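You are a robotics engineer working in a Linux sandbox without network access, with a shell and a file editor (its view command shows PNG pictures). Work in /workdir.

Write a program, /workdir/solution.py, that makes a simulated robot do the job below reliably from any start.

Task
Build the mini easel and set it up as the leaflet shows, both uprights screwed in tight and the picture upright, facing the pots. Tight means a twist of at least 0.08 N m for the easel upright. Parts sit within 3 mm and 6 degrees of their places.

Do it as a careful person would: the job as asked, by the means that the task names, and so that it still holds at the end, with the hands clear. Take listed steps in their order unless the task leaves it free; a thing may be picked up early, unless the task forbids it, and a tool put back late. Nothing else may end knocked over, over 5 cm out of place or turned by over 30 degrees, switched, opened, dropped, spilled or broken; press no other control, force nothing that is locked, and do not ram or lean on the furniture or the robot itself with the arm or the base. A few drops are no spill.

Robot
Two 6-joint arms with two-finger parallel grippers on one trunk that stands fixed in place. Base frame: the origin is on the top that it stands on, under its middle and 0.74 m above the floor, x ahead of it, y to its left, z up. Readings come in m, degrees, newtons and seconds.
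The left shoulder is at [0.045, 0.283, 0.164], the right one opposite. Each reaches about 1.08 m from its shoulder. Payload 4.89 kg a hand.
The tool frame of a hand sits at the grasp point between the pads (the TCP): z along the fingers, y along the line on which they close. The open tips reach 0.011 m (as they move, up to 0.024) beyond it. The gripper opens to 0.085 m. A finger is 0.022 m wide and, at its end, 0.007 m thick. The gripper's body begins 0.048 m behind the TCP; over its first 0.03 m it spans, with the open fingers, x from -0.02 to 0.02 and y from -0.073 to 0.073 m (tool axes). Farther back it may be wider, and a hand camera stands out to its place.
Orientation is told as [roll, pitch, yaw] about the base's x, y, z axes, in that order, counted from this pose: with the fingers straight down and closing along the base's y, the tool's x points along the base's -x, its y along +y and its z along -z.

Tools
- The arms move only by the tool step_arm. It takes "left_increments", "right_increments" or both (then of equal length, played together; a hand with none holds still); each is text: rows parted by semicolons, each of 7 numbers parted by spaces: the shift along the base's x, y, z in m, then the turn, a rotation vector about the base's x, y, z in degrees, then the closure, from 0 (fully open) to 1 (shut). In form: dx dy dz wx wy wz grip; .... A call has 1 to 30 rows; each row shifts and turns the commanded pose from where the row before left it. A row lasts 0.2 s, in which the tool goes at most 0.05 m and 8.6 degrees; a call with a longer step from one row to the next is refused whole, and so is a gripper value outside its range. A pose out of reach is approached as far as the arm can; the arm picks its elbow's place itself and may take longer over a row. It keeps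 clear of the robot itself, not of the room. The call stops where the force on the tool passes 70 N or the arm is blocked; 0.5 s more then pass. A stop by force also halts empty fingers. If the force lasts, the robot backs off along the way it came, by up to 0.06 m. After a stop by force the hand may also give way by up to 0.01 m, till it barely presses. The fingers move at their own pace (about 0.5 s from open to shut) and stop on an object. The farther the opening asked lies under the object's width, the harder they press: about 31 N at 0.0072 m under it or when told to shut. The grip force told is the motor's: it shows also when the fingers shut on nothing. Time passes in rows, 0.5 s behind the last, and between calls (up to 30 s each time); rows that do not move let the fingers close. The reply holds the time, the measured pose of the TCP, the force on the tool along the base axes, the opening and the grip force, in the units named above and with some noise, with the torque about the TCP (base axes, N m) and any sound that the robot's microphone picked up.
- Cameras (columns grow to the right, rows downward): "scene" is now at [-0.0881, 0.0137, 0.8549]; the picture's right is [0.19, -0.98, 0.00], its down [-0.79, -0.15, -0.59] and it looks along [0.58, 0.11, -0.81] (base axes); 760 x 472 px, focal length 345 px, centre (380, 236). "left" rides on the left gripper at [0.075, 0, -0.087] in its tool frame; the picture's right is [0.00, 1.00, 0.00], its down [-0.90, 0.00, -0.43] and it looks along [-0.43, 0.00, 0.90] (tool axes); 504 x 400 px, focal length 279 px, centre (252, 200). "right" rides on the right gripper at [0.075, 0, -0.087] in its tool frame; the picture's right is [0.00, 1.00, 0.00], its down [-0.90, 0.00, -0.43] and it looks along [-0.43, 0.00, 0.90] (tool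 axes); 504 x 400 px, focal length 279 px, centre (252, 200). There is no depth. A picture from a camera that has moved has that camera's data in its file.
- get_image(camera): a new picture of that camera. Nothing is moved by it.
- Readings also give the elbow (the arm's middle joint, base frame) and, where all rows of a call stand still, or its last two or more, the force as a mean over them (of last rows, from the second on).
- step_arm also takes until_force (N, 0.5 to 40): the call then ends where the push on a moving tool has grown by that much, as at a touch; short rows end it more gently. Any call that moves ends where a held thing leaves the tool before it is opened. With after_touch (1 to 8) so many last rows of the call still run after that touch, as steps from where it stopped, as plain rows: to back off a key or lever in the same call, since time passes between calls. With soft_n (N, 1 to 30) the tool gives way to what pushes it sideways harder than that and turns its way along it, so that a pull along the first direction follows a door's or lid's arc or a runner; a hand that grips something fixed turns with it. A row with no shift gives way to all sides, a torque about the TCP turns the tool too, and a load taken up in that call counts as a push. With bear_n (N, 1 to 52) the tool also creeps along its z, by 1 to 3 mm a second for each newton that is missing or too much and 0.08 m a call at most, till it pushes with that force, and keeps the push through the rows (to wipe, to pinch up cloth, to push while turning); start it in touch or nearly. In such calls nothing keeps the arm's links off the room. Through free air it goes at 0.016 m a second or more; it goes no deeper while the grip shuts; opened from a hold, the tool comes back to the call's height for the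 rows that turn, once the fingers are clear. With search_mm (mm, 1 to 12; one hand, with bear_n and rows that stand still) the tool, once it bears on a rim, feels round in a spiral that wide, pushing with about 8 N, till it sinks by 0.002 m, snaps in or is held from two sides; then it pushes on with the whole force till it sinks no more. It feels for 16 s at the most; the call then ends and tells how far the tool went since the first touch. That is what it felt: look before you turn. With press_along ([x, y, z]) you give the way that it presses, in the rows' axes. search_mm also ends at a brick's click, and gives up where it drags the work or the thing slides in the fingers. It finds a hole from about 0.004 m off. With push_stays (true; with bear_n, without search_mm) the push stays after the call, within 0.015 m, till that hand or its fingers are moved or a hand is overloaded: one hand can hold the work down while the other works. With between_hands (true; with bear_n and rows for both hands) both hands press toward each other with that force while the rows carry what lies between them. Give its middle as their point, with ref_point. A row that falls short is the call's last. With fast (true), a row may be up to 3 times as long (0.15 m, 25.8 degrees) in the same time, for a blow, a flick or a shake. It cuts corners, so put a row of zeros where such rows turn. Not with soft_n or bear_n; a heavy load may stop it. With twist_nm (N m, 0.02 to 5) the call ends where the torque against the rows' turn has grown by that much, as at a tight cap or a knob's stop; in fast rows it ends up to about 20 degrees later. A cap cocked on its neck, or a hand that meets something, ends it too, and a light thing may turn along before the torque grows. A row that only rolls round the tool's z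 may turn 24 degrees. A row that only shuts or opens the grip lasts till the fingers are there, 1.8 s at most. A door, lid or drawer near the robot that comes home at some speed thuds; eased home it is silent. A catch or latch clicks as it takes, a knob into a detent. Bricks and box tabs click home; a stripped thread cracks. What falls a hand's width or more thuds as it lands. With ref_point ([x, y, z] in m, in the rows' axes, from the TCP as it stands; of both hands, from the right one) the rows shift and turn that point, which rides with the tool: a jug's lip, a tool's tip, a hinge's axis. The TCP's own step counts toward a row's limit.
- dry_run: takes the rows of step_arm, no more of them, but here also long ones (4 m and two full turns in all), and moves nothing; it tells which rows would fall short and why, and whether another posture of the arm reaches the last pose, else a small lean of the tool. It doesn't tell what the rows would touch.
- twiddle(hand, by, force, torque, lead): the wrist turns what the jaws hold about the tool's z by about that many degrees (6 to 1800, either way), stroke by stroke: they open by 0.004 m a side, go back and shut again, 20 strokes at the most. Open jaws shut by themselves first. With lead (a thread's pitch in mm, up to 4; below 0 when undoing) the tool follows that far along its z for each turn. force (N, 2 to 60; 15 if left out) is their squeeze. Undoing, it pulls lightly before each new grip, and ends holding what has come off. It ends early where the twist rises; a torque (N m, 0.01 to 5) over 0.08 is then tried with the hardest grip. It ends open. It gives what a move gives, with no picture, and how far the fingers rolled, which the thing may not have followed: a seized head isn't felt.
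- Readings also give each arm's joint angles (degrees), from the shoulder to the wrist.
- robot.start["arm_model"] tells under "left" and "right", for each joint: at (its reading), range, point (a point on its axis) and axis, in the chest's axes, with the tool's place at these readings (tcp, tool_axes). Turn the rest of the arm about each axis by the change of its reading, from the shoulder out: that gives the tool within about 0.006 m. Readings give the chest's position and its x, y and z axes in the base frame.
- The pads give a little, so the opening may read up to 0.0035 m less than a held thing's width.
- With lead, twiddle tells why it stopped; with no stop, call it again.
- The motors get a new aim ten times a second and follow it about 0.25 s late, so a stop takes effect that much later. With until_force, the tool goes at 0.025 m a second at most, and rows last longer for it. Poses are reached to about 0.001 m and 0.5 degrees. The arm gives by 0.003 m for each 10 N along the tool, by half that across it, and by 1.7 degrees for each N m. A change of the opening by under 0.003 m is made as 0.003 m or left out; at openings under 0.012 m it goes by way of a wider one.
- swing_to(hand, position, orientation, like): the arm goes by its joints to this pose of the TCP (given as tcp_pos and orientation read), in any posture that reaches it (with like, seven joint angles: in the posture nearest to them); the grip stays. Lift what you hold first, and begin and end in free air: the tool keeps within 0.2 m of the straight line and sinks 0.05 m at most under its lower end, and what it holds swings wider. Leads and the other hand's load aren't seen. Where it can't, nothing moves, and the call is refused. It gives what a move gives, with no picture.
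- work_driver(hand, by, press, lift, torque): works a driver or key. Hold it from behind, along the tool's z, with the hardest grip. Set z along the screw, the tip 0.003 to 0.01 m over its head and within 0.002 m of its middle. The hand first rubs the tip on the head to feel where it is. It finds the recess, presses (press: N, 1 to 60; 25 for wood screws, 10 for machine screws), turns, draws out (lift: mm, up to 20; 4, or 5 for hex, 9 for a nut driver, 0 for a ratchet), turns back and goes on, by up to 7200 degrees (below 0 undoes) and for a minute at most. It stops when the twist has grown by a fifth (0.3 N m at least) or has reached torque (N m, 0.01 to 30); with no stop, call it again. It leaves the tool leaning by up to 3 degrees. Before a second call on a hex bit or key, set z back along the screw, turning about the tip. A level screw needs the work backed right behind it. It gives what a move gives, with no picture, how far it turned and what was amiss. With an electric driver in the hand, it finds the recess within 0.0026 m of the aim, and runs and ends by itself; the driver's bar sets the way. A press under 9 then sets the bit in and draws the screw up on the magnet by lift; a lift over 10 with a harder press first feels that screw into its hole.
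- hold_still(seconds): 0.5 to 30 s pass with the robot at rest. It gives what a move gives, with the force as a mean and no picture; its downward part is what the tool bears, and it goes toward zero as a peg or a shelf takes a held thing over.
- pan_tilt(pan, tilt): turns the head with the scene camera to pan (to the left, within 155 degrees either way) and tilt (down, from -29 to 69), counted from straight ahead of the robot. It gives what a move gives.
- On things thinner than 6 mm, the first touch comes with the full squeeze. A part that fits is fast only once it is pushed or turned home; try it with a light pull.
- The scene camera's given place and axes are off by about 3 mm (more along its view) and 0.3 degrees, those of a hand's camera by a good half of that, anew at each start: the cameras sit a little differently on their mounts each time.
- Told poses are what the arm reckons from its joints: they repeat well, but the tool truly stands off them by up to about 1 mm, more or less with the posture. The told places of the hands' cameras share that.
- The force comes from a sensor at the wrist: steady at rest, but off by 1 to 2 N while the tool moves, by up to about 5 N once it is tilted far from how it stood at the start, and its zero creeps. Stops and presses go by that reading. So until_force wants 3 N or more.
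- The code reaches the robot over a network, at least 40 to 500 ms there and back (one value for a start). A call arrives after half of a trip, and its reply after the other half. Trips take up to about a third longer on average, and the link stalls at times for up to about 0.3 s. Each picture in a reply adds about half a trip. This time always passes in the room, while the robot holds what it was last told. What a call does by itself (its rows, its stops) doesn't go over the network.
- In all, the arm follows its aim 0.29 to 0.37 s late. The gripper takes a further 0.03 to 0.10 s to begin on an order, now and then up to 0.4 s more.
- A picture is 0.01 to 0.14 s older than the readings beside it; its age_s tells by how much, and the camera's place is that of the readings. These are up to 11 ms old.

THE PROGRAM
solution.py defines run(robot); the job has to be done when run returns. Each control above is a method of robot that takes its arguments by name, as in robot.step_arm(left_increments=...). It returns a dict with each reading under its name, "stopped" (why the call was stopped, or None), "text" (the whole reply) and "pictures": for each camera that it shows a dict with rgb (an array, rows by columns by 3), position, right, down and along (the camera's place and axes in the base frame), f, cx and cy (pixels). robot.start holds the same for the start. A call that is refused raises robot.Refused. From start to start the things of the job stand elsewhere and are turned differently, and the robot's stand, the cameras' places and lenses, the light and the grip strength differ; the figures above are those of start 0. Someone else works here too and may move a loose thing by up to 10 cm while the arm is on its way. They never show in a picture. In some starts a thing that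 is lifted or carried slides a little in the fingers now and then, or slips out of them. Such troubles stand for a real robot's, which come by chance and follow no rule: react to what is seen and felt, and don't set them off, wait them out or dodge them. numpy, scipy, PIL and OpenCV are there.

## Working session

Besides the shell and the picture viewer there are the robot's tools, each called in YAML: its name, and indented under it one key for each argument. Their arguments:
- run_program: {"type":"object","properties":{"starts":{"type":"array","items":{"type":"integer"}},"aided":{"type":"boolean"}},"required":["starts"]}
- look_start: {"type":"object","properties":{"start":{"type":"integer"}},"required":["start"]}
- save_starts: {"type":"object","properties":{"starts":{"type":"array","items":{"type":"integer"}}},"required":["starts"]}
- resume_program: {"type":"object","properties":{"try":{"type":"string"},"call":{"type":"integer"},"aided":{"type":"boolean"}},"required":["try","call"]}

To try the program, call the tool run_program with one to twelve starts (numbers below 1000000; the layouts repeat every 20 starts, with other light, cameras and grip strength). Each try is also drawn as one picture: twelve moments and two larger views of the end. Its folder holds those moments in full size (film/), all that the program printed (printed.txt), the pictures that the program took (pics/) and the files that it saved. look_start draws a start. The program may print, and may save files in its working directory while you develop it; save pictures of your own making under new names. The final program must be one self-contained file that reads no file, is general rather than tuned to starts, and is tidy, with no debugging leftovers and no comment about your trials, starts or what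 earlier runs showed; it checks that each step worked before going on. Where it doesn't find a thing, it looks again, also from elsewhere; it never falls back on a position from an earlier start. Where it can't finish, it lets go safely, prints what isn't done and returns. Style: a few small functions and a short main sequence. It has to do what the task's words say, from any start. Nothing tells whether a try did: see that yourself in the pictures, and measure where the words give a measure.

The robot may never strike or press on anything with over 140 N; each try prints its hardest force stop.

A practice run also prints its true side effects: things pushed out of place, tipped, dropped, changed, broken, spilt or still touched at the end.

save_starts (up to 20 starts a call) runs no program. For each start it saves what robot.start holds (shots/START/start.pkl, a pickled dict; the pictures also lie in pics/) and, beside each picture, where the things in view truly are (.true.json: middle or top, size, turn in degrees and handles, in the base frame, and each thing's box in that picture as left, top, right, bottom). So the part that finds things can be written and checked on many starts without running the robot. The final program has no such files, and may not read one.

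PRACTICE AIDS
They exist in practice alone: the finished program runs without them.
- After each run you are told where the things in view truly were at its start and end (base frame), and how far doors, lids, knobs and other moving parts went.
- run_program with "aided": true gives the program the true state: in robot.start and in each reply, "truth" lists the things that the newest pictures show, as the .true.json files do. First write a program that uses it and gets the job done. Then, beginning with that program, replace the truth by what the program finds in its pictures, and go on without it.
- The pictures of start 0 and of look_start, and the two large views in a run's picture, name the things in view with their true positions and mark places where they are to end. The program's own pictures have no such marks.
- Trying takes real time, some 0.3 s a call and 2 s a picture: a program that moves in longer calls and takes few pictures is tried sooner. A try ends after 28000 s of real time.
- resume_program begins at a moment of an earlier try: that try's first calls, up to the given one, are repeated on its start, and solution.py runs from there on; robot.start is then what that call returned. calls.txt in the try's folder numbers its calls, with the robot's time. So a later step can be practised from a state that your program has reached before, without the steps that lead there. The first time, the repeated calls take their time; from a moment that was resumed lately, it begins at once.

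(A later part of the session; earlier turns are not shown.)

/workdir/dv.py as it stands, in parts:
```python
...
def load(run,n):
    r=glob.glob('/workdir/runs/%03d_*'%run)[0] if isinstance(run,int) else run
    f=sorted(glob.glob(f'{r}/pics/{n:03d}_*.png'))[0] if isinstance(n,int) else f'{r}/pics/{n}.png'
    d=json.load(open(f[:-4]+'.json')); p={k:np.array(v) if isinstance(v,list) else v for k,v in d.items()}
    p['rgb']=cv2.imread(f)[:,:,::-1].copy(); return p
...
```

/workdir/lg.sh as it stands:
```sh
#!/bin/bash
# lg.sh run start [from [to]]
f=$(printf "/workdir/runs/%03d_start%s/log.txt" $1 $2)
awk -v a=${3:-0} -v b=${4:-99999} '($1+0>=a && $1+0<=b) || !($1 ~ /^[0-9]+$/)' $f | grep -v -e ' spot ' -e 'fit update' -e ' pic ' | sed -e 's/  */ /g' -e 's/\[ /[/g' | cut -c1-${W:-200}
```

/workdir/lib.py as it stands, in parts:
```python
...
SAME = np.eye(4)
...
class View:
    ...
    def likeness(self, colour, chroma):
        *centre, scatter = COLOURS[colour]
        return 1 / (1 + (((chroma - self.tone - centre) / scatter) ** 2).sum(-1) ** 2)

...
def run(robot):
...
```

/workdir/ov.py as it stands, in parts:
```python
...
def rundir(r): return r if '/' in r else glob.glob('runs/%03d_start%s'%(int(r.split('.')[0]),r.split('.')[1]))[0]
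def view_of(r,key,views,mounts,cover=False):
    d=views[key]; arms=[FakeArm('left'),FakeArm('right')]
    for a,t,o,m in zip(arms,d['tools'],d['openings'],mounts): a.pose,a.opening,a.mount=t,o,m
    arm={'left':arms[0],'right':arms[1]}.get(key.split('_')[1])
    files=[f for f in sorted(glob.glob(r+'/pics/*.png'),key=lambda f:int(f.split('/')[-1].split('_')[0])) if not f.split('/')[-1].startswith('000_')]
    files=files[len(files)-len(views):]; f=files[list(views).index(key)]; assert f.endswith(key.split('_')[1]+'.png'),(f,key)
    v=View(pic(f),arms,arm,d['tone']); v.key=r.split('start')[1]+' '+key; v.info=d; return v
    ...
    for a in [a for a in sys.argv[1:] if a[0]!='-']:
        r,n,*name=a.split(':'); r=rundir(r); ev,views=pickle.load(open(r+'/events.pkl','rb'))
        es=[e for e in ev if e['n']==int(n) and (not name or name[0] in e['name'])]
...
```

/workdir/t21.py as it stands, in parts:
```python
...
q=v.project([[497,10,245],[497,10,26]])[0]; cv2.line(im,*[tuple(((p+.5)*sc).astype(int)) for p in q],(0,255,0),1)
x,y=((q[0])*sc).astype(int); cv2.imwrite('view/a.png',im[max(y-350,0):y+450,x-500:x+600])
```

```bash
cd /workdir; W=190 ./lg.sh 27 58 100 137 | grep -v 'refine' | head -60; ls runs/027_start58 runs/027_start58/film
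```

```text
100 326.6 step l _dropping<<genexpr> 12 [593.1 -23.1 338.4] [-14.3 -3.9 59.9] F [0.4 0. -0.1] op 16.0 
100 326.6 DROPPING upright 2 (646.6 -37.2 132.2) y164.7 l15.0
101 327.9 step l _dropping<<genexpr> 1 [593. -23.1 338.1] [-14.3 -3.9 59.9] F [0.4 0. -0.2] op 46.3 heard: thud, thud
102 329.4 step l _dropping<<genexpr> 1 [593. -23.1 338.1] [-14.3 -3.9 59.9] F [0.4 -0.3 -0.4] op 0.0 
102 329.4 TROUBLE the upright 2 slipped out of the fingers
103 332.5 step l _dropping<<genexpr><park 11 [541.2 329.3 378.4] [-0.1 12.1 -0.1] F [1.1 -0.1 -1. ] op 0.0 
107 339.0 step l _dropping<<genexpr> 11 [515.5 53.6 185.7] [0.3 -14.8 -59.8] F [1.1 0.9 0.1] op 0.0 
109 343.9 step l _dropping<<genexpr> 18 [515.6 12.2 185.9] [-0.3 -15. 60. ] F [0.3 0.8 -0.8] op 0.0 
111 347.3 step l _dropping<<genexpr> 11 [541.4 11.5 185.9] [0.1 -15. 119.8] F [0.2 1.2 -0.5] op 0.0 
113 358.1 step l _dropping<<genexpr><dislodge 29 [395.2 32. 98.3] [0.2 0.1 0.1] F [0.7 0. -1.1] op 0.0 
114 362.4 step l _dropping<line<dislodge<fetch 17 {'until_force': 7} [394.8 31.8 27.9] [0.2 0.1 0.1] F [0.3 0.4 0. ] op 0.0 
115 366.3 step l _dropping<line<dislodge<fetch 15 {'until_force': 10} [457. 31.8 27.6] [-0.3 -0.3 0.1] F [-0.2 0.5 -1.3] op 0.0 
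116 368.6 step l _dropping<line<dislodge<fetch 7 [451.4 32. 97.9] [-0.4 -0.3 0.1] F [0.8 0.6 -0.5] op 0.0 
116 368.6 TROUBLE no grasp of the upright 2 has room
117 372.1 step l _dropping<<genexpr><park 13 [540.4 330.2 378.6] [-0.2 12.1 -0.1] F [0.4 0.3 -0.8] op 0.0 
121 377.8 step l _dropping<<genexpr> 11 [514. 58.2 184.7] [0.2 -15. -59.8] F [0.7 -0.1 -0.5] op 0.0 
123 382.7 step l _dropping<<genexpr> 18 [514.1 14.8 184.4] [-0.1 -15. 59.8] F [0.3 0.9 -1.7] op 0.0 
125 386.2 step l _dropping<<genexpr> 11 [538.6 15.6 185.3] [0.2 -15.1 119.9] F [0.3 0.8 -0.5] op 0.0 
126 386.2 TROUBLE no grasp of the upright 2 has room
127 394.5 step l _dropping<<genexpr><park 19 [540.2 330.9 379.3] [-0.1 11.9 -0.1] F [0.7 0.3 -0.7] op 0.0 
131 399.4 step l _dropping<<genexpr> 11 [520.2 56.2 185.8] [-0.1 -14.6 -59.9] F [1.3 0.6 -0.1] op 0.0 
133 404.3 step l _dropping<<genexpr> 18 [520. 14.1 185.6] [0. -15.2 60. ] F [0.8 0.5 -0.7] op 0.0 
135 407.5 step l _dropping<<genexpr> 10 [599.2 148.2 131. ] [-0.2 40.1 59.9] F [0.7 0.5 0. ] op 0.0 
136 407.5 TROUBLE no grasp of the upright 2 has room
137 414.5 step l _dropping<<genexpr><park 11 [539.7 330.5 378.5] [0.5 12. 0.2] F [1. 0.6 -0.9] op 0.0 
runs/027_start58:
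calls.txt
events.pkl
film
film.png
log.txt
pics
printed.txt
solution.py

runs/027_start58/film:
00_0s.png
01_12s.png
02_39s.png
03_72s.png
04_107s.png
05_140s.png
06_260s.png
07_327s.png
08_394s.png
09_442s.png
10_512s.png
11_577s.png
```

```bash
cd /workdir; python3 ov.py 27.58:114 27.58:124 2>&1 | tail -3; grep -n 'refine\|fit' runs/027_start58/log.txt | awk -F: '$1>233 && $1<310' | cut -c1-200 | head -40
```

```text
    P=world(e['poses'] if es else views[e['views'][0]]['poses'])
                                        ~~~~~~~~~~^^^
IndexError: list index out of range
238:106  332.5   fit update leaflet ['104_left', '105_right', '106_scene'] 0.78 0.67 (209.8 0.1 1.5) y89.7 l0.1 moved [-3.1  2.   0.  -0.   0.  -0.4] err  
239:106  332.5   fit update base ['104_left', '105_right', '106_scene'] 0.88 0.94 (467.1 -104.0 -0.3) y33.2 l0.0 moved [-1.7  1.6 -0.  -0.   0.  -0.1] err [-1.9  0.  -0.3] 
240:106  332.5   fit update canvas ['104_left', '105_right', '106_scene'] 0.67 0.67 (428.0 193.8 9.4) y90.6 l3.8 moved [-1.8 -0.8 -0.   0.   0.  -0. ] err [ 4.  -0.8  0.3] 
241:106  332.5   fit update ledge ['104_left', '105_right', '106_scene'] 0.97 0.96 (491.3 -386.0 14.4) y-179.3 l0.0 moved [-0.2 -0.2  0.  -0.  -0.   0.1] err [-1.8 -1.  -5.1] 
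242:106  332.5   fit update crest ['104_left', '105_right', '106_scene'] 1.00 0.67 (563.9 190.6 19.5) y0.9 l0.0 moved [-2.5  1.4 -0.  -0.   0.   0.1] err [ 0.9 -1.4 -1.5] 
243:106  332.5   fit update clamp ['104_left', '105_right', '106_scene'] 0.42 0.29 (646.9 59.8 12.0) y-163.3 l15.5 moved [ 4.4 -4.1 -0.  -0.  -0.  -1. ] err [-2.6 -3.8  1.6] 
244:106  332.5   fit update collar 1 ['104_left', '105_right', '106_scene'] 0.98 0.94 (361.1 -287.6 5.0) y-0.3 l0.0 moved [-1.4  0.8  0.   0.  -0.  -0.2] err [-2.9  0.4 -4. ] 
245:106  332.5   fit update collar 2 ['104_left', '105_right', '106_scene'] 1.00 0.92 (672.9 -159.2 3.6) y-0.6 l0.0 moved [ 1.6  0.9 -0.  -0.  -0.  -0. ] err [-3.1 -2.2  3.6] 
246:106  332.5   fit update beaker ['104_left', '105_right', '106_scene'] 0.79 0.80 (477.2 259.2 4.1) y-0.6 l0.0 moved [-2.4  1.  -0.  -0.  -0.  -0.4] err [ 0.2 -2.8 -5.4] 
247:106  332.5   fit update tub ['104_left', '105_right', '106_scene'] 0.82 0.67 (456.9 406.4 2.7) y-0.2 l0.0 moved [-2.1  0.5 -0.   0.   0.   0.1] err [ 0.9 -2.6  3. ] 
249:106  332.5   refine upright 2 ['104_left', '105_right', '106_scene'] 0.88 1.60 (634.6 16.3 8.5) y-19.5 l90.0 mark 0.39 err [-2.6 -1.1  0.5]
251:106  332.5   refine clamp ['104_left', '105_right', '106_scene'] 0.82 1.67 (646.9 63.7 7.2) y-168.9 l31.2 mark 0.50 err [-1.8 -1.7 -0.1]
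261:112  347.3   refine upright 2 ['108_left', '110_left', '112_left'] 0.98 1.84 (637.2 15.8 8.5) y-10.8 l90.0 mark 0.53 err [-0.1 -1.9  0.5]
262:112  347.3   refine upright 2 ['108_left', '110_left', '112_left'] 0.98 1.84 (637.2 15.8 8.5) y-11.2 l90.0 mark 0.53 err [-0.  -1.9  0.5]
263:112  347.3   refine upright 2 ['108_left', '110_left', '112_left'] 0.98 1.84 (637.2 15.8 8.5) y-12.0 l90.0 mark 0.53 err [-0.1 -1.9  0.5]
264:112  347.3   refine upright 2 ['108_left', '110_left', '112_left'] 0.98 1.84 (637.2 15.8 8.5) y-11.1 l90.0 mark 0.53 err [-0.  -1.9  0.5]
265:112  347.3   refine upright 2 ['108_left', '110_left', '112_left'] 0.71 1.09 (387.3 54.0 8.5) y-12.5 l90.0 mark 0.05 err [-37.5   3.8   0.5]
266:112  347.3   refine upright 2 ['108_left', '110_left', '112_left'] 0.74 1.12 (392.9 53.1 8.5) y-10.4 l90.0 mark 0.05 err [-31.8   2.9   0.5]
267:112  347.3   refine upright 2 ['108_left', '110_left', '112_left'] 0.73 1.13 (669.2 11.0 8.6) y-11.5 l90.0 mark 0.06 err [31.9 -6.8  0.6]
268:112  347.3   refine upright 2 ['108_left', '110_left', '112_left'] 0.76 1.18 (661.7 12.1 8.5) y-11.4 l90.0 mark 0.08 err [24.4 -5.7  0.5]
278:120  372.1   fit update leaflet ['118_left', '119_right', '120_scene'] 0.77 0.67 (209.9 -0.7 1.6) y89.7 l0.1 moved [ 0.  -0.7  0.  -0.   0.  -0. ] err  
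279:120  372.1   fit update base ['118_left', '119_right', '120_scene'] 0.84 0.94 (467.1 -104.1 -0.3) y33.2 l0.0 moved [-0.  -0.1 -0.  -0.   0.   0. ] err [-1.9 -0.1 -0.3] 
280:120  372.1   fit update canvas ['118_left', '119_right', '120_scene'] 0.66 0.67 (428.2 194.0 9.4) y90.8 l3.8 moved [ 0.2  0.2 -0.  -0.   0.   0.1] err [ 4.2 -0.6  0.3] 
281:120  372.1   fit update ledge ['118_left', '119_right', '120_scene'] 0.97 0.96 (491.2 -386.0 14.4) y-179.3 l0.0 moved [-0.  -0.1  0.  -0.  -0.   0. ] err [-1.9 -1.  -5.1] 
282:120  372.1   fit update crest ['118_left', '119_right', '120_scene'] 1.00 0.67 (564.0 191.0 19.5) y0.9 l0.0 moved [ 0.1  0.4 -0.  -0.  -0.  -0. ] err [ 1.  -1.  -1.5] 
283:120  372.1   fit update clamp ['118_left', '119_right', '120_scene'] 0.84 0.86 (647.0 64.0 7.1) y-169.1 l31.2 moved [ 0.2  0.3 -0.   0.   0.  -0.2] err [-1.6 -1.3 -0.2] 
284:120  372.1   fit update collar 1 ['118_left', '119_right', '120_scene'] 0.98 0.94 (361.1 -287.7 5.0) y-0.6 l0.0 moved [-0.  -0.   0.   0.   0.  -0.3] err [-2.9  0.3 -4. ] 
285:120  372.1   fit update collar 2 ['118_left', '119_right', '120_scene'] 1.00 0.92 (673.0 -159.2 3.6) y-0.6 l0.0 moved [ 0.  -0.1 -0.  -0.  -0.   0. ] err [-3.  -2.2  3.6] 
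286:120  372.1   fit update beaker ['118_left', '119_right', '120_scene'] 0.81 0.80 (477.6 259.7 4.1) y-0.6 l0.0 moved [ 0.4  0.5 -0.  -0.   0.  -0. ] err [ 0.6 -2.3 -5.4] 
287:120  372.1   fit update tub ['118_left', '119_right', '120_scene'] 0.79 0.67 (456.9 406.6 2.7) y-0.2 l0.0 moved [-0.1  0.1 -0.   0.   0.  -0. ] err [ 0.9 -2.4  3. ] 
289:120  372.1   refine upright 2 ['118_left', '119_right', '120_scene'] 0.89 1.57 (421.3 60.1 7.7) y-5.7 l90.0 mark 0.35 err [-7.7  1.  -0.3]
299:126  386.2   refine upright 2 ['122_left', '124_left', '126_left'] 0.97 1.84 (639.4 12.3 8.4) y-10.6 l90.0 mark 0.53 err [ 0.3 -1.3  0.4]
300:126  386.2   refine upright 2 ['122_left', '124_left', '126_left'] 0.97 1.84 (639.5 12.3 8.4) y-10.6 l90.0 mark 0.53 err [ 0.3 -1.3  0.4]
301:126  386.2   refine upright 2 ['122_left', '124_left', '126_left'] 0.97 1.84 (639.4 12.2 8.5) y-10.1 l90.0 mark 0.53 err [ 0.3 -1.3  0.5]
302:126  386.2   refine upright 2 ['122_left', '124_left', '126_left'] 0.97 1.84 (639.5 12.3 8.4) y-10.7 l90.0 mark 0.53 err [ 0.3 -1.3  0.4]
303:126  386.2   refine upright 2 ['122_left', '124_left', '126_left'] 0.77 1.41 (391.5 65.2 8.6) y78.7 l90.1 mark 0.36 err [-37.4   6.8   0.4]
304:126  386.2   refine upright 2 ['122_left', '124_left', '126_left'] 0.78 1.34 (399.3 63.5 8.5) y-10.8 l90.0 mark 0.22 err [-29.5   5.1   0.5]
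305:126  386.2   refine upright 2 ['122_left', '124_left', '126_left'] 0.77 1.60 (672.4 5.2 8.6) y-9.1 l90.0 mark 0.50 err [33.3 -8.4  0.6]
306:126  386.2   refine upright 2 ['122_left', '124_left', '126_left'] 0.78 1.61 (666.5 6.5 8.5) y-9.2 l90.0 mark 0.50 err [27.3 -7.1  0.5]
```

View /workdir/runs/027_start58/film/08_394s.png

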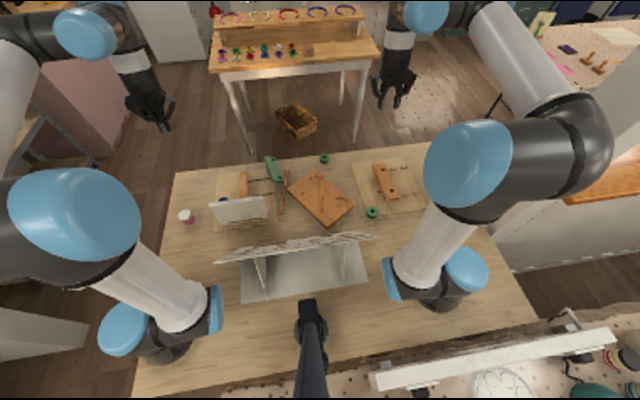

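```bash
cd /workdir; for d in runs/01[5-9]_* runs/02*; do [ -f $d/log.txt ] || continue; awk -v d=$d '/DROPPING/{drop=$1} /TROUBLE.*slipped/{ if ($1-drop>3 || !drop) print d, $0, "| prev:", substr(prev,1,150)} /^ *[0-9]+ +[0-9.]+ step/{prev=$0}' $d/log.txt; done | sed 's/  */ /g' | cut -c6-230
```

```text
020_start21 169 589.7 TROUBLE the ledge slipped out of the fingers | prev: 169 589.7 step r aim<build_in 23 [ 447.8 -138.4 329.6] [ -0.1 -0.2 -41.8] F [ 0. -0.5 -1.1] op 0.0 heard: thud | STOP stopped in row 15 (right ha
020_start21 184 618.3 TROUBLE the ledge slipped out of the fingers | prev: 184 618.3 step r aim<build_in 30 [ 557.1 -264.8 154.2] [18.5 17.6 -2.3] F [-0.5 -1.1 0.1] op 0.0 STOP stopped in row 6 (right hand): the held thin
020_start21 294 881.1 TROUBLE the beaker slipped out of the fingers | prev: 294 881.1 step l aim<build_in 27 [500.7 276.8 138.5] [ -0.1 -14.7 -33. ] F [ 0.7 0.1 -0.2] op 0.0 STOP stopped in row 6 (left hand): the held thing
020_start21 309 910.1 TROUBLE the beaker slipped out of the fingers | prev: 309 910.1 step l aim<build_in 27 [506.7 239.2 145. ] [ -0.1 -14.7 -48.8] F [ 1.2 -0.1 0.3] op 0.0 STOP stopped in row 8 (left hand): the held thing
020_start22 181 585.7 TROUBLE the ledge slipped out of the fingers | prev: 181 585.7 step r aim<build_in 17 [390.9 -19.3 341.8] [ -0.2 -0.1 -78.9] F [0. 0.5 0.6] op 0.0 heard: thud | STOP stopped in row 17 (right hand): t
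020_start22 323 893.6 TROUBLE the crest slipped out of the fingers | prev: 323 893.6 step l aim<build_in 22 [579. 293.5 221.5] [ 0.4 19.7 6.2] F [-0.2 0.2 1.6] op 0.0 STOP stopped in row 4 (left hand): the held thing le
020_start23 170 569.5 TROUBLE the ledge slipped out of the fingers | prev: 170 569.5 step r aim<build_in 20 [ 426.9 -192.7 304.2] [ 0.1 0. -38.2] F [0.5 0.3 0.6] op 0.0 heard: thud | STOP stopped in row 13 (right hand)
020_start25 179 643.6 TROUBLE the ledge slipped out of the fingers | prev: 179 643.6 step r line<fetch<build 7 [ 521.8 -360.8 135.7] [-0.2 0.3 8.9] F [-0.3 -0.1 -0.4] op 0.0 STOP stopped in row 7 (right hand): the held t
020_start27 343 1016.0 TROUBLE the tub slipped out of the fingers | prev: 343 1016.0 step l aim<build_in 30 [469.6 187.2 177. ] [ -0.1 -22.5 -86.9] F [-1.4 -0.5 1. ] op 0.0 heard: thud | STOP stopped in row 8 (left hand): 
020_start28 239 692.8 TROUBLE the crest slipped out of the fingers | prev: 239 692.8 step l aim<build_in 15 [597.8 18.8 232.1] [ 0. 0. -48.2] F [ 1. 0.5 -1.2] op 0.0 STOP stopped in row 9 (left hand): the held thing
021_start21 189 688.2 TROUBLE the ledge slipped out of the fingers | prev: 189 688.2 step r aims<build_in 15 [ 454.6 -271.2 202.4] [ -0.4 61.7 -39.4] F [-0.4 -2.1 1.6] op 0.0 heard: thud | STOP stopped in row 7 (right ha
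021_start21 293 961.7 TROUBLE the crest slipped out of the fingers | prev: 293 961.7 step l aims<build_in 15 [574. 160.9 183.2] [ 0. 0.1 -28.4] F [ 0.4 0. -0.3] op 0.0 STOP stopped in row 6 (left hand): the held thin
021_start23 303 888.0 TROUBLE the tub slipped out of the fingers | prev: 303 888.0 step l line<fetch<build 7 [564.8 329.2 117.8] [ -0.1 -30.3 -0.5] F [-0.8 0.3 -0.5] op 0.0 STOP stopped in row 6 (left hand): the held th
021_start27 304 948.2 TROUBLE the tub slipped out of the fingers | prev: 304 948.2 step l aims<build_in 28 [509.9 225.7 133.5] [ 0.3 -11.8 -25.1] F [-0.5 -0.4 0.7] op 0.0 STOP stopped in row 8 (left hand): the held thin
021_start27 324 997.7 TROUBLE the tub slipped out of the fingers | prev: 324 997.7 step l aims<build_in 28 [503.8 248. 132.3] [ 0.1 -9.9 -11.2] F [-1.1 0.5 0.7] op 0.0 STOP stopped in row 6 (left hand): the held thin
021_start27 340 1030.7 TROUBLE the tub slipped out of the fingers | prev: 340 1030.7 step l line<fetch<build 7 [474.2 269.6 120.7] [ -0.2 -30.1 -0.1] F [-1.1 -0.4 0.4] op 0.0 STOP stopped in row 7 (left hand): the held th
023_start41 268 853.8 TROUBLE the clamp slipped out of the fingers | prev: 268 853.8 step l line<fetch<build 7 [391. 109.7 108.2] [ 6.2 15.8 92.3] F [-0.3 -0.2 -0.5] op 0.0 STOP stopped in row 7 (left hand): the held thing
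023_start43 245 775.1 TROUBLE the clamp slipped out of the fingers | prev: 245 775.1 step l <genexpr><aims 9 [582.1 -65.7 329.4] [ 0.3 0. -81.2] F [-0.6 0.1 1. ] op 0.0 heard: thud | STOP stopped in row 9 (left hand):
023_start51 151 512.0 TROUBLE the collar 2 slipped out of the fingers | prev: 151 512.0 step r line<fetch<build 7 [ 526.9 -224.4 108.2] [ -8.5 31.5 -81.4] F [ 0.6 -0.7 -0.3] op 0.0 STOP stopped in row 7 (right hand): the hel
027_start52 271 816.5 TROUBLE the canvas slipped out of the fingers | prev: 271 816.5 step l _dropping<line<fetch 7 [388.4 260.8 204.8] [ 0.2 0.3 -89.3] F [ 0.6 0.1 -0.1] op 0.0 STOP stopped in row 7 (left hand): the hel
027_start53 300 883.0 TROUBLE the crest slipped out of the fingers | prev: 300 883.0 step l _dropping<line<fetch 7 [526.9 321.3 116.9] [-0.1 -0.1 4.2] F [-0.2 -1. -0.8] op 0.0 STOP stopped in row 7 (left hand): the held t
027_start56 195 624.3 TROUBLE the collar 2 slipped out of the fingers | prev: 195 624.3 step r _dropping<line<fetch 7 [ 406.7 -124. 87.8] [-0.5 54.9 15.8] F [-0.8 1.3 -3.6] op 0.0 STOP stopped in row 5 (right hand): the he
```

```bash
cd /workdir; W=170 ./lg.sh 27 52 262 275 | grep -v 'refine' | head -30; grep -n TROUBLE runs/027_start53/log.txt | head -30
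```

```text
262 794.2 step l _dropping<<genexpr> 10 [365. 248.2 247.7] [-0.1 -15.1 0.1] F [-0.7 0.9 -0.1] op 57.5 
264 798.4 step l _dropping<<genexpr> 17 [387.9 376.8 192. ] [0.1 40.4 90. ] F [0.2 -1.2 0.8] op 57.5 
266 808.7 step l _dropping<<genexpr><fetch 27 [388.1 259.4 204.1] [0.1 -0.2 -89.4] F [-0.6 0.2 0.2] op 34.9 
267 808.7 fit find_again canvas ['267_left'] 1.00 0.67 (388.8 248.6 9.7) y90.5 l0.0 moved [0.7 0.4 -0. 0. 0. -0. ] err [0.8 -0.4 0.7] 
267 808.7 fit find_again canvas ['267_left'] 1.00 0.67 (388.8 248.6 9.7) y90.5 l0.0 moved [0. 0. -0. 0. 0. -0.] err [0.8 -0.4 0.7] 
268 810.1 step l _dropping<line<close_in<fetch 3 [388.4 260.5 183. ] [-0.4 -0.1 -89.8] F [0.4 -0.1 1.2] op 34.9 
269 813.5 step l _dropping<close_in<fetch 9 {'until_force': 7} [389. 261.1 134.8] [0. -0.2 -89.3] F [0.2 -0.2 0.7] op 34.9 
270 814.6 step l _dropping<fingers<take<close_in<fe 1 [388.9 261.1 135. ] [0. 0.2 -89.3] F [-0.1 -0.3 0.6] op 17.2 
271 816.5 step l _dropping<line<fetch 7 [388.4 260.8 204.8] [0.2 0.3 -89.3] F [0.6 0.1 -0.1] op 0.0 STOP stopped in row 7 (left hand): the held thing left the tool; 
271 816.5 TROUBLE the canvas slipped out of the fingers
272 820.2 step l _dropping<<genexpr><park 15 [540.9 330. 378.7] [0.2 11.9 0.1] F [-0.5 -1.4 0.5] op 0.0 
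423:168  549.5 TROUBLE the collar 2 slipped out of the fingers
764:300  883.0 TROUBLE the crest slipped out of the fingers
901:326  944.0 TROUBLE the crest is not where it was
995:347  992.2 TROUBLE the crest is not where it was
1090:368 1040.9 TROUBLE the crest is not where it was
1189:389 1089.8 TROUBLE the crest is not where it was
1242:408 1129.7 TROUBLE the crest slipped out of the fingers
1285:434 1175.8 TROUBLE the crest is not where it was
1354:468 1243.2 TROUBLE the crest is not where it was
1387:486 1276.2 TROUBLE the crest is not where it was
1432:512 1325.5 TROUBLE the crest is not where it was
```

```bash
cd /workdir; W=200 ./lg.sh 27 53 300 410 | grep -e crest -e TROUBLE | cut -c1-170 | head -70
```

```text
300 883.0 TROUBLE the crest slipped out of the fingers
307 890.9 refine crest ['302_left', '303_right', '304_scene', '306_left', '307_scene'] 0.38 1.21 (528.3 309.5 21.5) y16.5 l0.0 mark 0.50 err [2.3 -11.5 0.5]
307 890.9 refine crest ['302_left', '303_right', '304_scene', '306_left', '307_scene'] 0.55 1.38 (548.6 338.9 20.6) y4.0 l90.0 mark 0.50 err [23.7 1.9 -16.4]
307 890.9 refine crest ['302_left', '303_right', '304_scene', '306_left', '307_scene'] 0.33 1.17 (527.7 312.5 38.0) y16.2 l180.0 mark 0.50 err [1.7 -8.5 -15. ]
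307 890.9 refine crest ['302_left', '303_right', '304_scene', '306_left', '307_scene'] 0.29 1.13 (523.8 301.0 42.7) y14.9 l0.0 mark 0.50 err [-2.2 -20. 21.7]
307 890.9 refine crest ['302_left', '303_right', '304_scene', '306_left', '307_scene'] 0.32 1.15 (529.1 294.0 40.9) y-163.3 l90.0 mark 0.50 err [-1.5 -11.7 3.9]
307 890.9 refine crest ['302_left', '303_right', '304_scene', '306_left', '307_scene'] 0.26 1.09 (523.1 306.8 59.0) y15.2 l180.0 mark 0.50 err [-2.9 -14.2 6. ]
311 899.7 refine crest ['302_left', '303_right', '304_scene', '306_left', '307_scene', '310_right', '311_scene'] 0.42 1.26 (528.3 309.3 21.6) y16.5 l0.0 mark 0.50 err [2.
311 899.7 refine crest ['302_left', '303_right', '304_scene', '306_left', '307_scene', '310_right', '311_scene'] 0.56 1.39 (548.4 338.8 20.7) y4.0 l90.0 mark 0.50 err [23
311 899.7 refine crest ['302_left', '303_right', '304_scene', '306_left', '307_scene', '310_right', '311_scene'] 0.48 1.32 (507.4 335.8 20.6) y3.8 l90.0 mark 0.50 err [-1
311 899.7 refine crest ['302_left', '303_right', '304_scene', '306_left', '307_scene', '310_right', '311_scene'] 0.37 1.21 (527.7 312.5 38.0) y16.2 l180.0 mark 0.50 err [
311 899.7 refine crest ['302_left', '303_right', '304_scene', '306_left', '307_scene', '310_right', '311_scene'] 0.42 1.26 (575.6 324.9 37.9) y4.1 l180.0 mark 0.50 err [4
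311 899.7 refine crest ['302_left', '303_right', '304_scene', '306_left', '307_scene', '310_right', '311_scene'] 0.31 1.14 (523.4 301.1 42.6) y15.2 l0.0 mark 0.50 err [-2
311 899.7 refine crest ['302_left', '303_right', '304_scene', '306_left', '307_scene', '310_right', '311_scene'] 0.36 1.19 (529.1 293.9 41.0) y-163.4 l90.0 mark 0.50 err 
311 899.7 refine crest ['302_left', '303_right', '304_scene', '306_left', '307_scene', '310_right', '311_scene'] 0.30 1.13 (523.9 304.7 57.2) y19.3 l180.0 mark 0.50 err [
315 910.1 refine crest ['304_scene', '306_left', '307_scene', '310_right', '311_scene', '314_left', '315_scene'] 0.52 1.35 (528.4 309.2 21.5) y16.7 l0.0 mark 0.50 err [2.
315 910.1 refine crest ['304_scene', '306_left', '307_scene', '310_right', '311_scene', '314_left', '315_scene'] 0.38 1.21 (474.5 312.7 23.0) y8.8 l0.0 mark 0.50 err [-51
315 910.1 refine crest ['304_scene', '306_left', '307_scene', '310_right', '311_scene', '314_left', '315_scene'] 0.54 1.37 (568.2 323.9 22.3) y3.3 l0.0 mark 0.50 err [42.
315 910.1 refine crest ['304_scene', '306_left', '307_scene', '310_right', '311_scene', '314_left', '315_scene'] 0.54 1.38 (548.1 339.6 19.7) y3.8 l90.0 mark 0.50 err [23
315 910.1 refine crest ['304_scene', '306_left', '307_scene', '310_right', '311_scene', '314_left', '315_scene'] 0.52 1.35 (510.4 306.0 19.6) y-175.4 l90.0 mark 0.50 err 
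315 910.1 refine crest ['304_scene', '306_left', '307_scene', '310_right', '311_scene', '314_left', '315_scene'] 0.58 1.41 (536.5 322.9 36.3) y3.4 l180.0 mark 0.50 err [1
315 910.1 refine crest ['304_scene', '306_left', '307_scene', '310_right', '311_scene', '314_left', '315_scene'] 0.39 1.22 (500.0 319.3 37.9) y4.2 l180.0 mark 0.50 err [-
315 910.1 refine crest ['304_scene', '306_left', '307_scene', '310_right', '311_scene', '314_left', '315_scene'] 0.41 1.24 (584.1 326.6 37.2) y5.1 l180.0 mark 0.50 err [5
315 910.1 refine crest ['304_scene', '306_left', '307_scene', '310_right', '311_scene', '314_left', '315_scene'] 0.43 1.26 (520.8 303.3 43.6) y12.3 l0.0 mark 0.50 err [-5
315 910.1 refine crest ['304_scene', '306_left', '307_scene', '310_right', '311_scene', '314_left', '315_scene'] 0.50 1.27 (479.5 307.2 46.3) y4.1 l8.0 mark 0.50 err [-46
315 910.1 refine crest ['304_scene', '306_left', '307_scene', '310_right', '311_scene', '314_left', '315_scene'] 0.59 1.42 (523.4 331.0 43.5) y4.2 l90.0 mark 0.50 err [-1
315 910.1 refine crest ['304_scene', '306_left', '307_scene', '310_right', '311_scene', '314_left', '315_scene'] 0.49 1.32 (489.8 297.6 44.2) y-172.9 l90.0 mark 0.50 err 
315 910.1 refine crest ['304_scene', '306_left', '307_scene', '310_right', '311_scene', '314_left', '315_scene'] 0.40 1.23 (568.6 337.7 43.1) y9.2 l90.0 mark 0.50 err [45
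315 910.1 refine crest ['304_scene', '306_left', '307_scene', '310_right', '311_scene', '314_left', '315_scene'] 0.56 1.39 (521.0 315.1 60.3) y3.5 l180.0 mark 0.50 err [-
315 910.1 refine crest ['304_scene', '306_left', '307_scene', '310_right', '311_scene', '314_left', '315_scene'] 0.41 1.25 (479.4 310.9 62.3) y5.3 l180.0 mark 0.50 err [-
315 910.1 refine crest ['304_scene', '306_left', '307_scene', '310_right', '311_scene', '314_left', '315_scene'] 0.44 1.22 (568.2 317.7 62.7) y6.3 l174.3 mark 0.50 err [4
319 923.1 refine crest ['307_scene', '310_right', '311_scene', '314_left', '315_scene', '318_right', '319_scene'] 0.56 1.39 (528.1 305.6 21.8) y15.8 l0.0 mark 0.50 err [2
319 923.1 refine crest ['307_scene', '310_right', '311_scene', '314_left', '315_scene', '318_right', '319_scene'] 0.57 1.35 (481.6 313.5 22.1) y5.1 l2.3 mark 0.50 err [-4
319 923.1 refine crest ['307_scene', '310_right', '311_scene', '314_left', '315_scene', '318_right', '319_scene'] 0.64 1.48 (567.0 321.1 21.3) y4.4 l0.0 mark 0.50 err [41
319 923.1 refine crest ['307_scene', '310_right', '311_scene', '314_left', '315_scene', '318_right', '319_scene'] 0.62 1.46 (556.4 304.3 19.6) y-167.9 l90.0 mark 0.50 err
319 923.1 refine crest ['307_scene', '310_right', '311_scene', '314_left', '315_scene', '318_right', '319_scene'] 0.71 1.54 (509.7 306.0 20.3) y-175.1 l90.0 mark 0.50 err
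319 923.1 refine crest ['307_scene', '310_right', '311_scene', '314_left', '315_scene', '318_right', '319_scene'] 0.63 1.40 (588.0 343.7 19.6) y10.9 l92.5 mark 0.50 err [
319 923.1 refine crest ['307_scene', '310_right', '311_scene', '314_left', '315_scene', '318_right', '319_scene'] 0.76 1.59 (543.9 323.3 37.7) y4.5 l180.0 mark 0.50 err [
319 923.1 refine crest ['307_scene', '310_right', '311_scene', '314_left', '315_scene', '318_right', '319_scene'] 0.60 1.43 (504.4 319.7 38.0) y5.0 l180.0 mark 0.50 err [
319 923.1 refine crest ['307_scene', '310_right', '311_scene', '314_left', '315_scene', '318_right', '319_scene'] 0.48 1.32 (587.2 326.9 37.6) y5.6 l180.0 mark 0.50 err [
319 923.1 refine crest ['307_scene', '310_right', '311_scene', '314_left', '315_scene', '318_right', '319_scene'] 0.61 1.44 (504.5 301.8 45.0) y13.8 l0.0 mark 0.50 err [-
319 923.1 refine crest ['307_scene', '310_right', '311_scene', '314_left', '315_scene', '318_right', '319_scene'] 0.62 1.46 (542.1 312.3 44.3) y4.8 l0.0 mark 0.50 err [16
319 923.1 refine crest ['307_scene', '310_right', '311_scene', '314_left', '315_scene', '318_right', '319_scene'] 0.53 1.37 (460.1 303.1 44.9) y8.2 l0.0 mark 0.50 err [-6
319 923.1 refine crest ['307_scene', '310_right', '311_scene', '314_left', '315_scene', '318_right', '319_scene'] 0.67 1.44 (533.1 294.6 41.0) y-165.4 l89.1 mark 0.50 err
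319 923.1 refine crest ['307_scene', '310_right', '311_scene', '314_left', '315_scene', '318_right', '319_scene'] 0.58 1.42 (485.9 327.2 43.0) y4.2 l90.0 mark 0.50 err [-
319 923.1 refine crest ['307_scene', '310_right', '311_scene', '314_left', '315_scene', '318_right', '319_scene'] 0.52 1.36 (574.2 306.2 42.4) y-171.2 l90.0 mark 0.50 err
319 923.1 refine crest ['307_scene', '310_right', '311_scene', '314_left', '315_scene', '318_right', '319_scene'] 0.57 1.34 (522.1 301.9 58.4) y17.3 l173.1 mark 0.50 err 
319 923.1 refine crest ['307_scene', '310_right', '311_scene', '314_left', '315_scene', '318_right', '319_scene'] 0.65 1.43 (468.2 308.1 61.1) y3.7 l174.9 mark 0.50 err [
319 923.1 refine crest ['307_scene', '310_right', '311_scene', '314_left', '315_scene', '318_right', '319_scene'] 0.55 1.38 (561.7 318.2 60.2) y5.2 l180.0 mark 0.50 err [
326 944.0 refine crest ['322_left', '324_left', '326_left'] 0.53 1.30 (544.2 323.2 48.0) y-176.1 l176.2 mark 0.50 err [18. 1.2 -4.9]
326 944.0 refine crest ['322_left', '324_left', '326_left'] 0.60 1.43 (542.7 323.2 50.9) y-176.1 l180.0 mark 0.50 err [16.7 2.2 -2.1]
326 944.0 TROUBLE the crest is not where it was
333 954.9 refine crest ['328_left', '329_right', '330_scene', '332_left', '333_scene'] 0.31 1.15 (528.3 309.6 21.1) y16.7 l0.0 mark 0.50 err [2.3 -11.4 0.1]
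333 954.9 refine crest ['328_left', '329_right', '330_scene', '332_left', '333_scene'] 0.32 1.15 (545.6 304.3 19.2) y-169.1 l90.0 mark 0.50 err [16.5 -0.9 -17.8]
333 954.9 refine crest ['328_left', '329_right', '330_scene', '332_left', '333_scene'] 0.35 1.19 (527.7 312.3 37.2) y15.7 l180.0 mark 0.50 err [1.7 -8.7 -15.8]
333 954.9 refine crest ['328_left', '329_right', '330_scene', '332_left', '333_scene'] 0.34 1.17 (529.2 294.4 40.6) y-163.5 l90.0 mark 0.50 err [-1.4 -11.3 3.6]
333 954.9 refine crest ['328_left', '329_right', '330_scene', '332_left', '333_scene'] 0.31 1.08 (527.5 303.8 55.3) y19.3 l174.0 mark 0.50 err [0.1 -16.4 2.4]
337 963.6 refine crest ['328_left', '329_right', '330_scene', '332_left', '333_scene', '336_right', '337_scene'] 0.38 1.22 (528.3 309.3 21.3) y16.7 l0.0 mark 0.50 err [2.
337 963.6 refine crest ['328_left', '329_right', '330_scene', '332_left', '333_scene', '336_right', '337_scene'] 0.36 1.19 (544.9 304.2 19.2) y-168.9 l90.0 mark 0.50 err 
337 963.6 refine crest ['328_left', '329_right', '330_scene', '332_left', '333_scene', '336_right', '337_scene'] 0.42 1.25 (501.1 304.8 20.1) y-175.8 l90.0 mark 0.50 err 
337 963.6 refine crest ['328_left', '329_right', '330_scene', '332_left', '333_scene', '336_right', '337_scene'] 0.38 1.22 (527.7 312.4 37.5) y16.0 l180.0 mark 0.50 err [
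337 963.6 refine crest ['328_left', '329_right', '330_scene', '332_left', '333_scene', '336_right', '337_scene'] 0.27 1.10 (523.7 301.0 42.7) y15.0 l0.0 mark 0.50 err [-2
337 963.6 refine crest ['328_left', '329_right', '330_scene', '332_left', '333_scene', '336_right', '337_scene'] 0.36 1.20 (529.1 294.4 40.8) y-163.6 l90.0 mark 0.50 err 
337 963.6 refine crest ['328_left', '329_right', '330_scene', '332_left', '333_scene', '336_right', '337_scene'] 0.27 1.11 (522.6 305.6 59.9) y13.5 l180.0 mark 0.50 err [
341 973.5 refine crest ['330_scene', '332_left', '333_scene', '336_right', '337_scene', '340_left', '341_scene'] 0.49 1.32 (528.4 309.4 21.2) y17.0 l0.0 mark 0.50 err [2.
341 973.5 refine crest ['330_scene', '332_left', '333_scene', '336_right', '337_scene', '340_left', '341_scene'] 0.36 1.20 (474.8 311.9 22.8) y9.4 l0.0 mark 0.50 err [-51
341 973.5 refine crest ['330_scene', '332_left', '333_scene', '336_right', '337_scene', '340_left', '341_scene'] 0.52 1.35 (568.2 324.0 22.5) y3.6 l0.0 mark 0.50 err [42.
341 973.5 refine crest ['330_scene', '332_left', '333_scene', '336_right', '337_scene', '340_left', '341_scene'] 0.46 1.30 (546.8 304.1 19.7) y-168.8 l90.0 mark 0.50 err 
341 973.5 refine crest ['330_scene', '332_left', '333_scene', '336_right', '337_scene', '340_left', '341_scene'] 0.43 1.26 (504.0 306.0 19.8) y-176.1 l90.0 mark 0.50 err 
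341 973.5 refine crest ['330_scene', '332_left', '333_scene', '336_right', '337_scene', '340_left', '341_scene'] 0.41 1.24 (583.9 344.4 19.6) y7.7 l90.0 mark 0.50 err [60
```

```bash
cd /workdir; cat > pp.py <<'EOF'
"""pp.py run.start key [key...] : raw pictures by view key -> view/a.png"""
from ov import *
r=rundir(sys.argv[1]); ev,views=pickle.load(open(r+'/events.pkl','rb')); L=[]
for k in sys.argv[2:]:
    k=[q for q in views if int(q.split('_')[0])==int(k)][0]
    v=view_of(r,k,views,[SAME,SAME]); im=cv2.resize(v.rgb.astype(np.uint8),None,fx=1.3,fy=1.3)[:, :, ::-1].copy()[:520,:655]; cv2.putText(im,k,(5,18),0,0.6,(0,255,255),1); L.append(np.pad(im,((0,520-im.shape[0]),(0,655-im.shape[1]),(0,0))))
while len(L)%2 and len(L)>1: L.append(L[0]*0)
cv2.imwrite('view/a.png',np.vstack([np.hstack(L[i:i+2]) for i in range(0,len(L),2)]))
EOF
python3 pp.py 27.53 302 322 324 326
```

```text
(no output)
```

View /workdir/view/a.png

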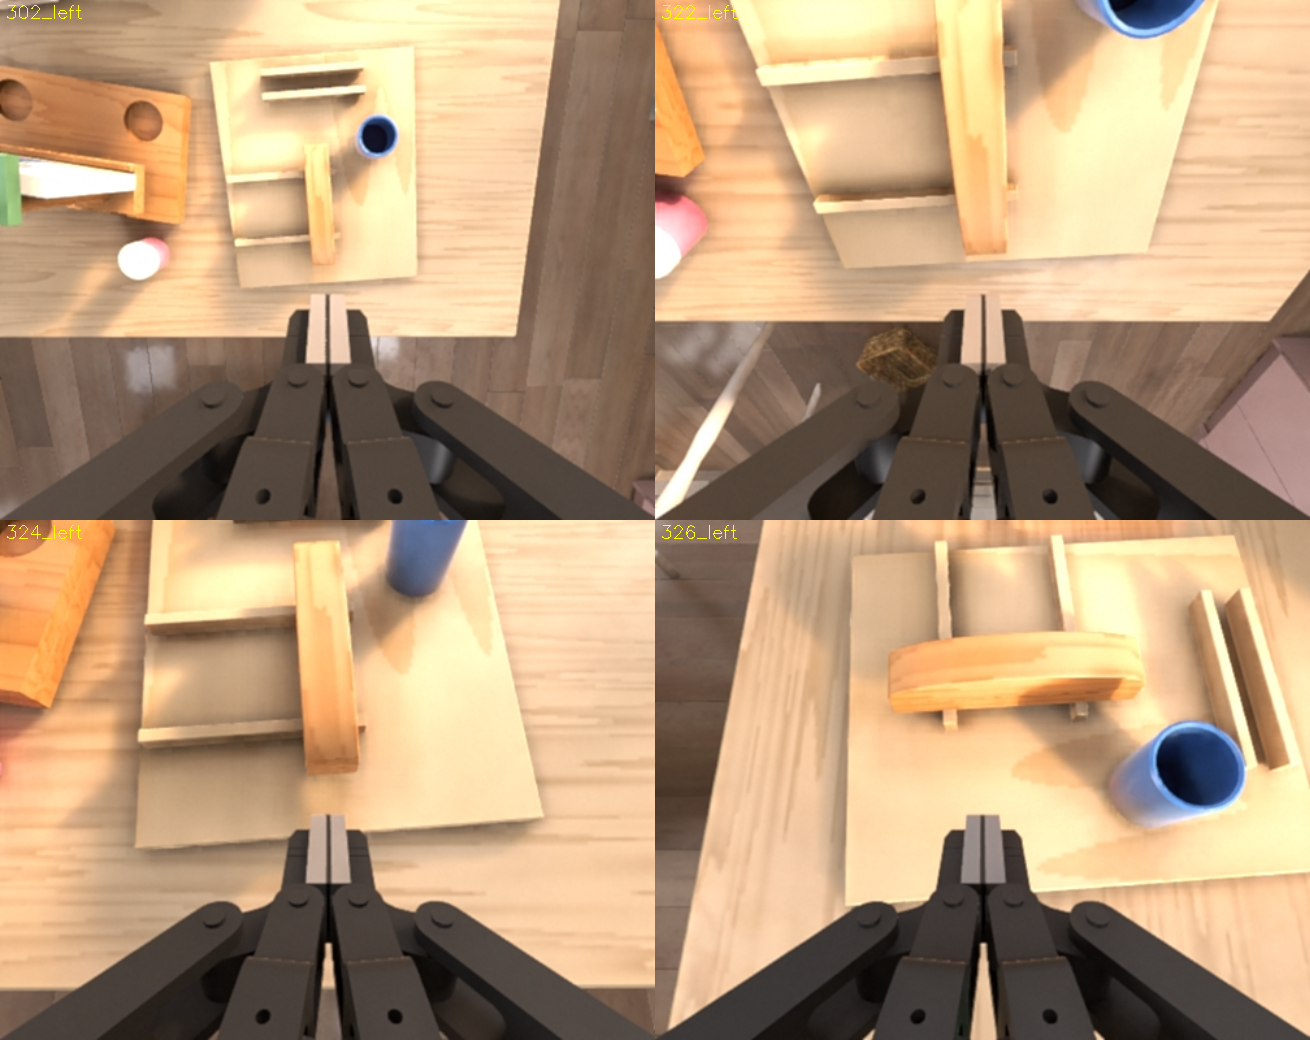

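```bash
cd /workdir; cat dv2.py | head -40; cat tm.py; grep -n 'crest' runs/027_start53/log.txt | grep -v update | head -12 | cut -c1-170; cat > lk.py <<'EOF'
"""lk.py run.start colour key... : picture and likeness"""
from ov import *
r=rundir(sys.argv[1]); ev,views=pickle.load(open(r+'/events.pkl','rb')); L=[]
for k in sys.argv[3:]:
    k=[q for q in views if int(q.split('_')[0])==int(k)][0]
    v=view_of(r,k,views,[SAME,SAME]); im=v.rgb.astype(np.uint8)[:, :, ::-1].copy(); print(k,v.tone)
    like=(255*v.likeness(sys.argv[2],v.chroma)).astype(np.uint8); cv2.putText(im,k,(5,18),0,0.6,(0,255,255),1)
    sat=np.dstack([like,like,like]); 
    L.append(np.vstack([cv2.resize(x,(504,400)) for x in (im,sat)]))
cv2.imwrite('view/a.png',np.hstack(L))
EOF
python3 lk.py 27.53 wood 302 304 324
```

```text
import json,glob,pickle,cv2,numpy as np,re
import lib as S
from lib import *
np.set_printoptions(precision=2,suppress=True,linewidth=150)
CAM=pose(np.column_stack([[0,1,0],unit(np.array([-0.9,0,-0.43])),unit(np.array([-0.43,0,0.9]))]),(75,0,-87))
class FakeArm:
    def __init__(s,name): s.name=name; s.side=1 if name=='left' else -1; s.mount=np.eye(4); s.opening=85; s.pose=None
    balls=Arm.balls
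def pic(f):
    d=json.load(open(f[:-4]+'.json')); d['rgb']=cv2.imread(f)[:,:,::-1].copy(); return d
def load_run(r,openings={}):
    arms={n:FakeArm(n) for n in ('left','right')}
    fs=sorted(glob.glob(r+'/pics/*.png')); out={}
    for n in arms: arms[n].pose=camera_pose(pic(r+f'/pics/000_{n}.png'))@inv(CAM)
    for f in fs:
        k=f.split('/')[-1][:-4]; n=k.split('_')[1]; d=pic(f)
        if n in arms: arms[n].pose=camera_pose(d)@inv(CAM); arms[n].opening=openings.get(int(k[:3]),85)
        v=View(d,list(arms.values()),arms.get(n)); v.key=k; v.tool=arms[n].pose if n in arms else None; out[k]=v
    return out,arms
def layout(n):
    T=[]
    for f in sorted(glob.glob(f'shots/{n%20}/pics/*.true.json')):
        for t in json.load(open(f))['things']:
            if not any(u['name']==t['name'] and u['centre']==t['centre'] for u in T): T.append(t)
    return T
exec(open('/workdir/dvdraw.py').read())
"""replays Bench.measure on logged close views: tm.py run.start ... [name]"""
from st import *
import time
names=[a for a in sys.argv[1:] if a[0].isalpha()]
for run in [a for a in sys.argv[1:] if a[0].isdigit()]:
    r=rundir(run); ev,views=pickle.load(open(r+'/events.pkl','rb')); done=set()
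    for i,e in enumerate(ev):
        if e['who']=='refined' and not any('scene' in k for k in e['views']) and e['name']!='base' and e['n'] not in done and (not names or any(n in e['name'] for n in names)):
            done.add(e['n']); b=state(run,e['n'])[0]; p=b.parts[e['name']]
            for k,t in b.parts.items(): t.pose=views[e['views'][-1]]['poses'].get(k)
            V=[view_of(r,k,views,e['mounts']) for k in e['views']]; b.look=lambda *a:V; R=S.refine; log=[]
            def rf(thing,v,t,s,reach):
                o=R(thing,v,t,s,reach)
                if reach==2: log.append((o[1],o[0],angle(thing.pose[:3,2],Z)))
                return o
            S.refine=rf; t0=time.time()
            try: b.measure(p); res=show(p.pose)
            except Trouble as x: res=str(x)
            S.refine=R
            print(run,e['n'],p.name,res,'| was %.2f |'%e['r'][0],' '.join('%.2f/%.2f@%.0f'%l for l in log),'%.1fs'%(time.time()-t0),flush=True)
52:  6    9.7   spot crest 0.49 (497.5 -350.0 21.0) y9.7 l0.0
53:  6    9.7   refine crest ['004_left', '005_right', '006_scene'] 0.48 1.31 (495.0 -346.5 20.1) y10.8 l0.0 mark 0.50 err [ -31.  -666.5   -0.9]
54:  6    9.7   spot crest 0.49 (547.5 -340.0 21.0) y9.7 l0.0
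55:  6    9.7   refine crest ['004_left', '005_right', '006_scene'] 0.42 1.25 (546.2 -336.8 20.2) y10.8 l0.0 mark 0.50 err [  20.2 -656.8   -0.8]
56:  6    9.7   spot crest 0.48 (505.0 -397.5 21.0) y9.7 l0.0
57:  6    9.7   refine crest ['004_left', '005_right', '006_scene'] 0.45 1.28 (503.2 -391.3 20.0) y10.9 l0.0 mark 0.50 err [ -22.8 -711.3   -1. ]
58:  6    9.7   spot crest 0.51 (497.3 -344.2 19.0) y9.7 l90.0
59:  6    9.7   refine crest ['004_left', '005_right', '006_scene'] 0.53 1.30 (498.2 -362.9 22.0) y-169.1 l97.9 mark 0.50 err [ -30.8 -667.4  -17.2]
60:  6    9.7   spot crest 0.51 (504.8 -394.2 19.0) y9.7 l90.0
61:  6    9.7   refine crest ['004_left', '005_right', '006_scene'] 0.37 1.21 (504.2 -396.5 19.4) y10.8 l90.0 mark 0.50 err [ -18.8 -732.2  -17.6]
62:  6    9.7   spot crest 0.50 (564.8 -331.7 19.0) y9.7 l90.0
63:  6    9.7   refine crest ['004_left', '005_right', '006_scene'] 0.41 1.24 (568.6 -333.6 19.4) y10.8 l90.0 mark 0.50 err [  45.6 -669.3  -17.6]
302_left [ 0.19 -0.24]
304_scene [ 0.16 -0.22]
324_left [ 0.19 -0.24]
```

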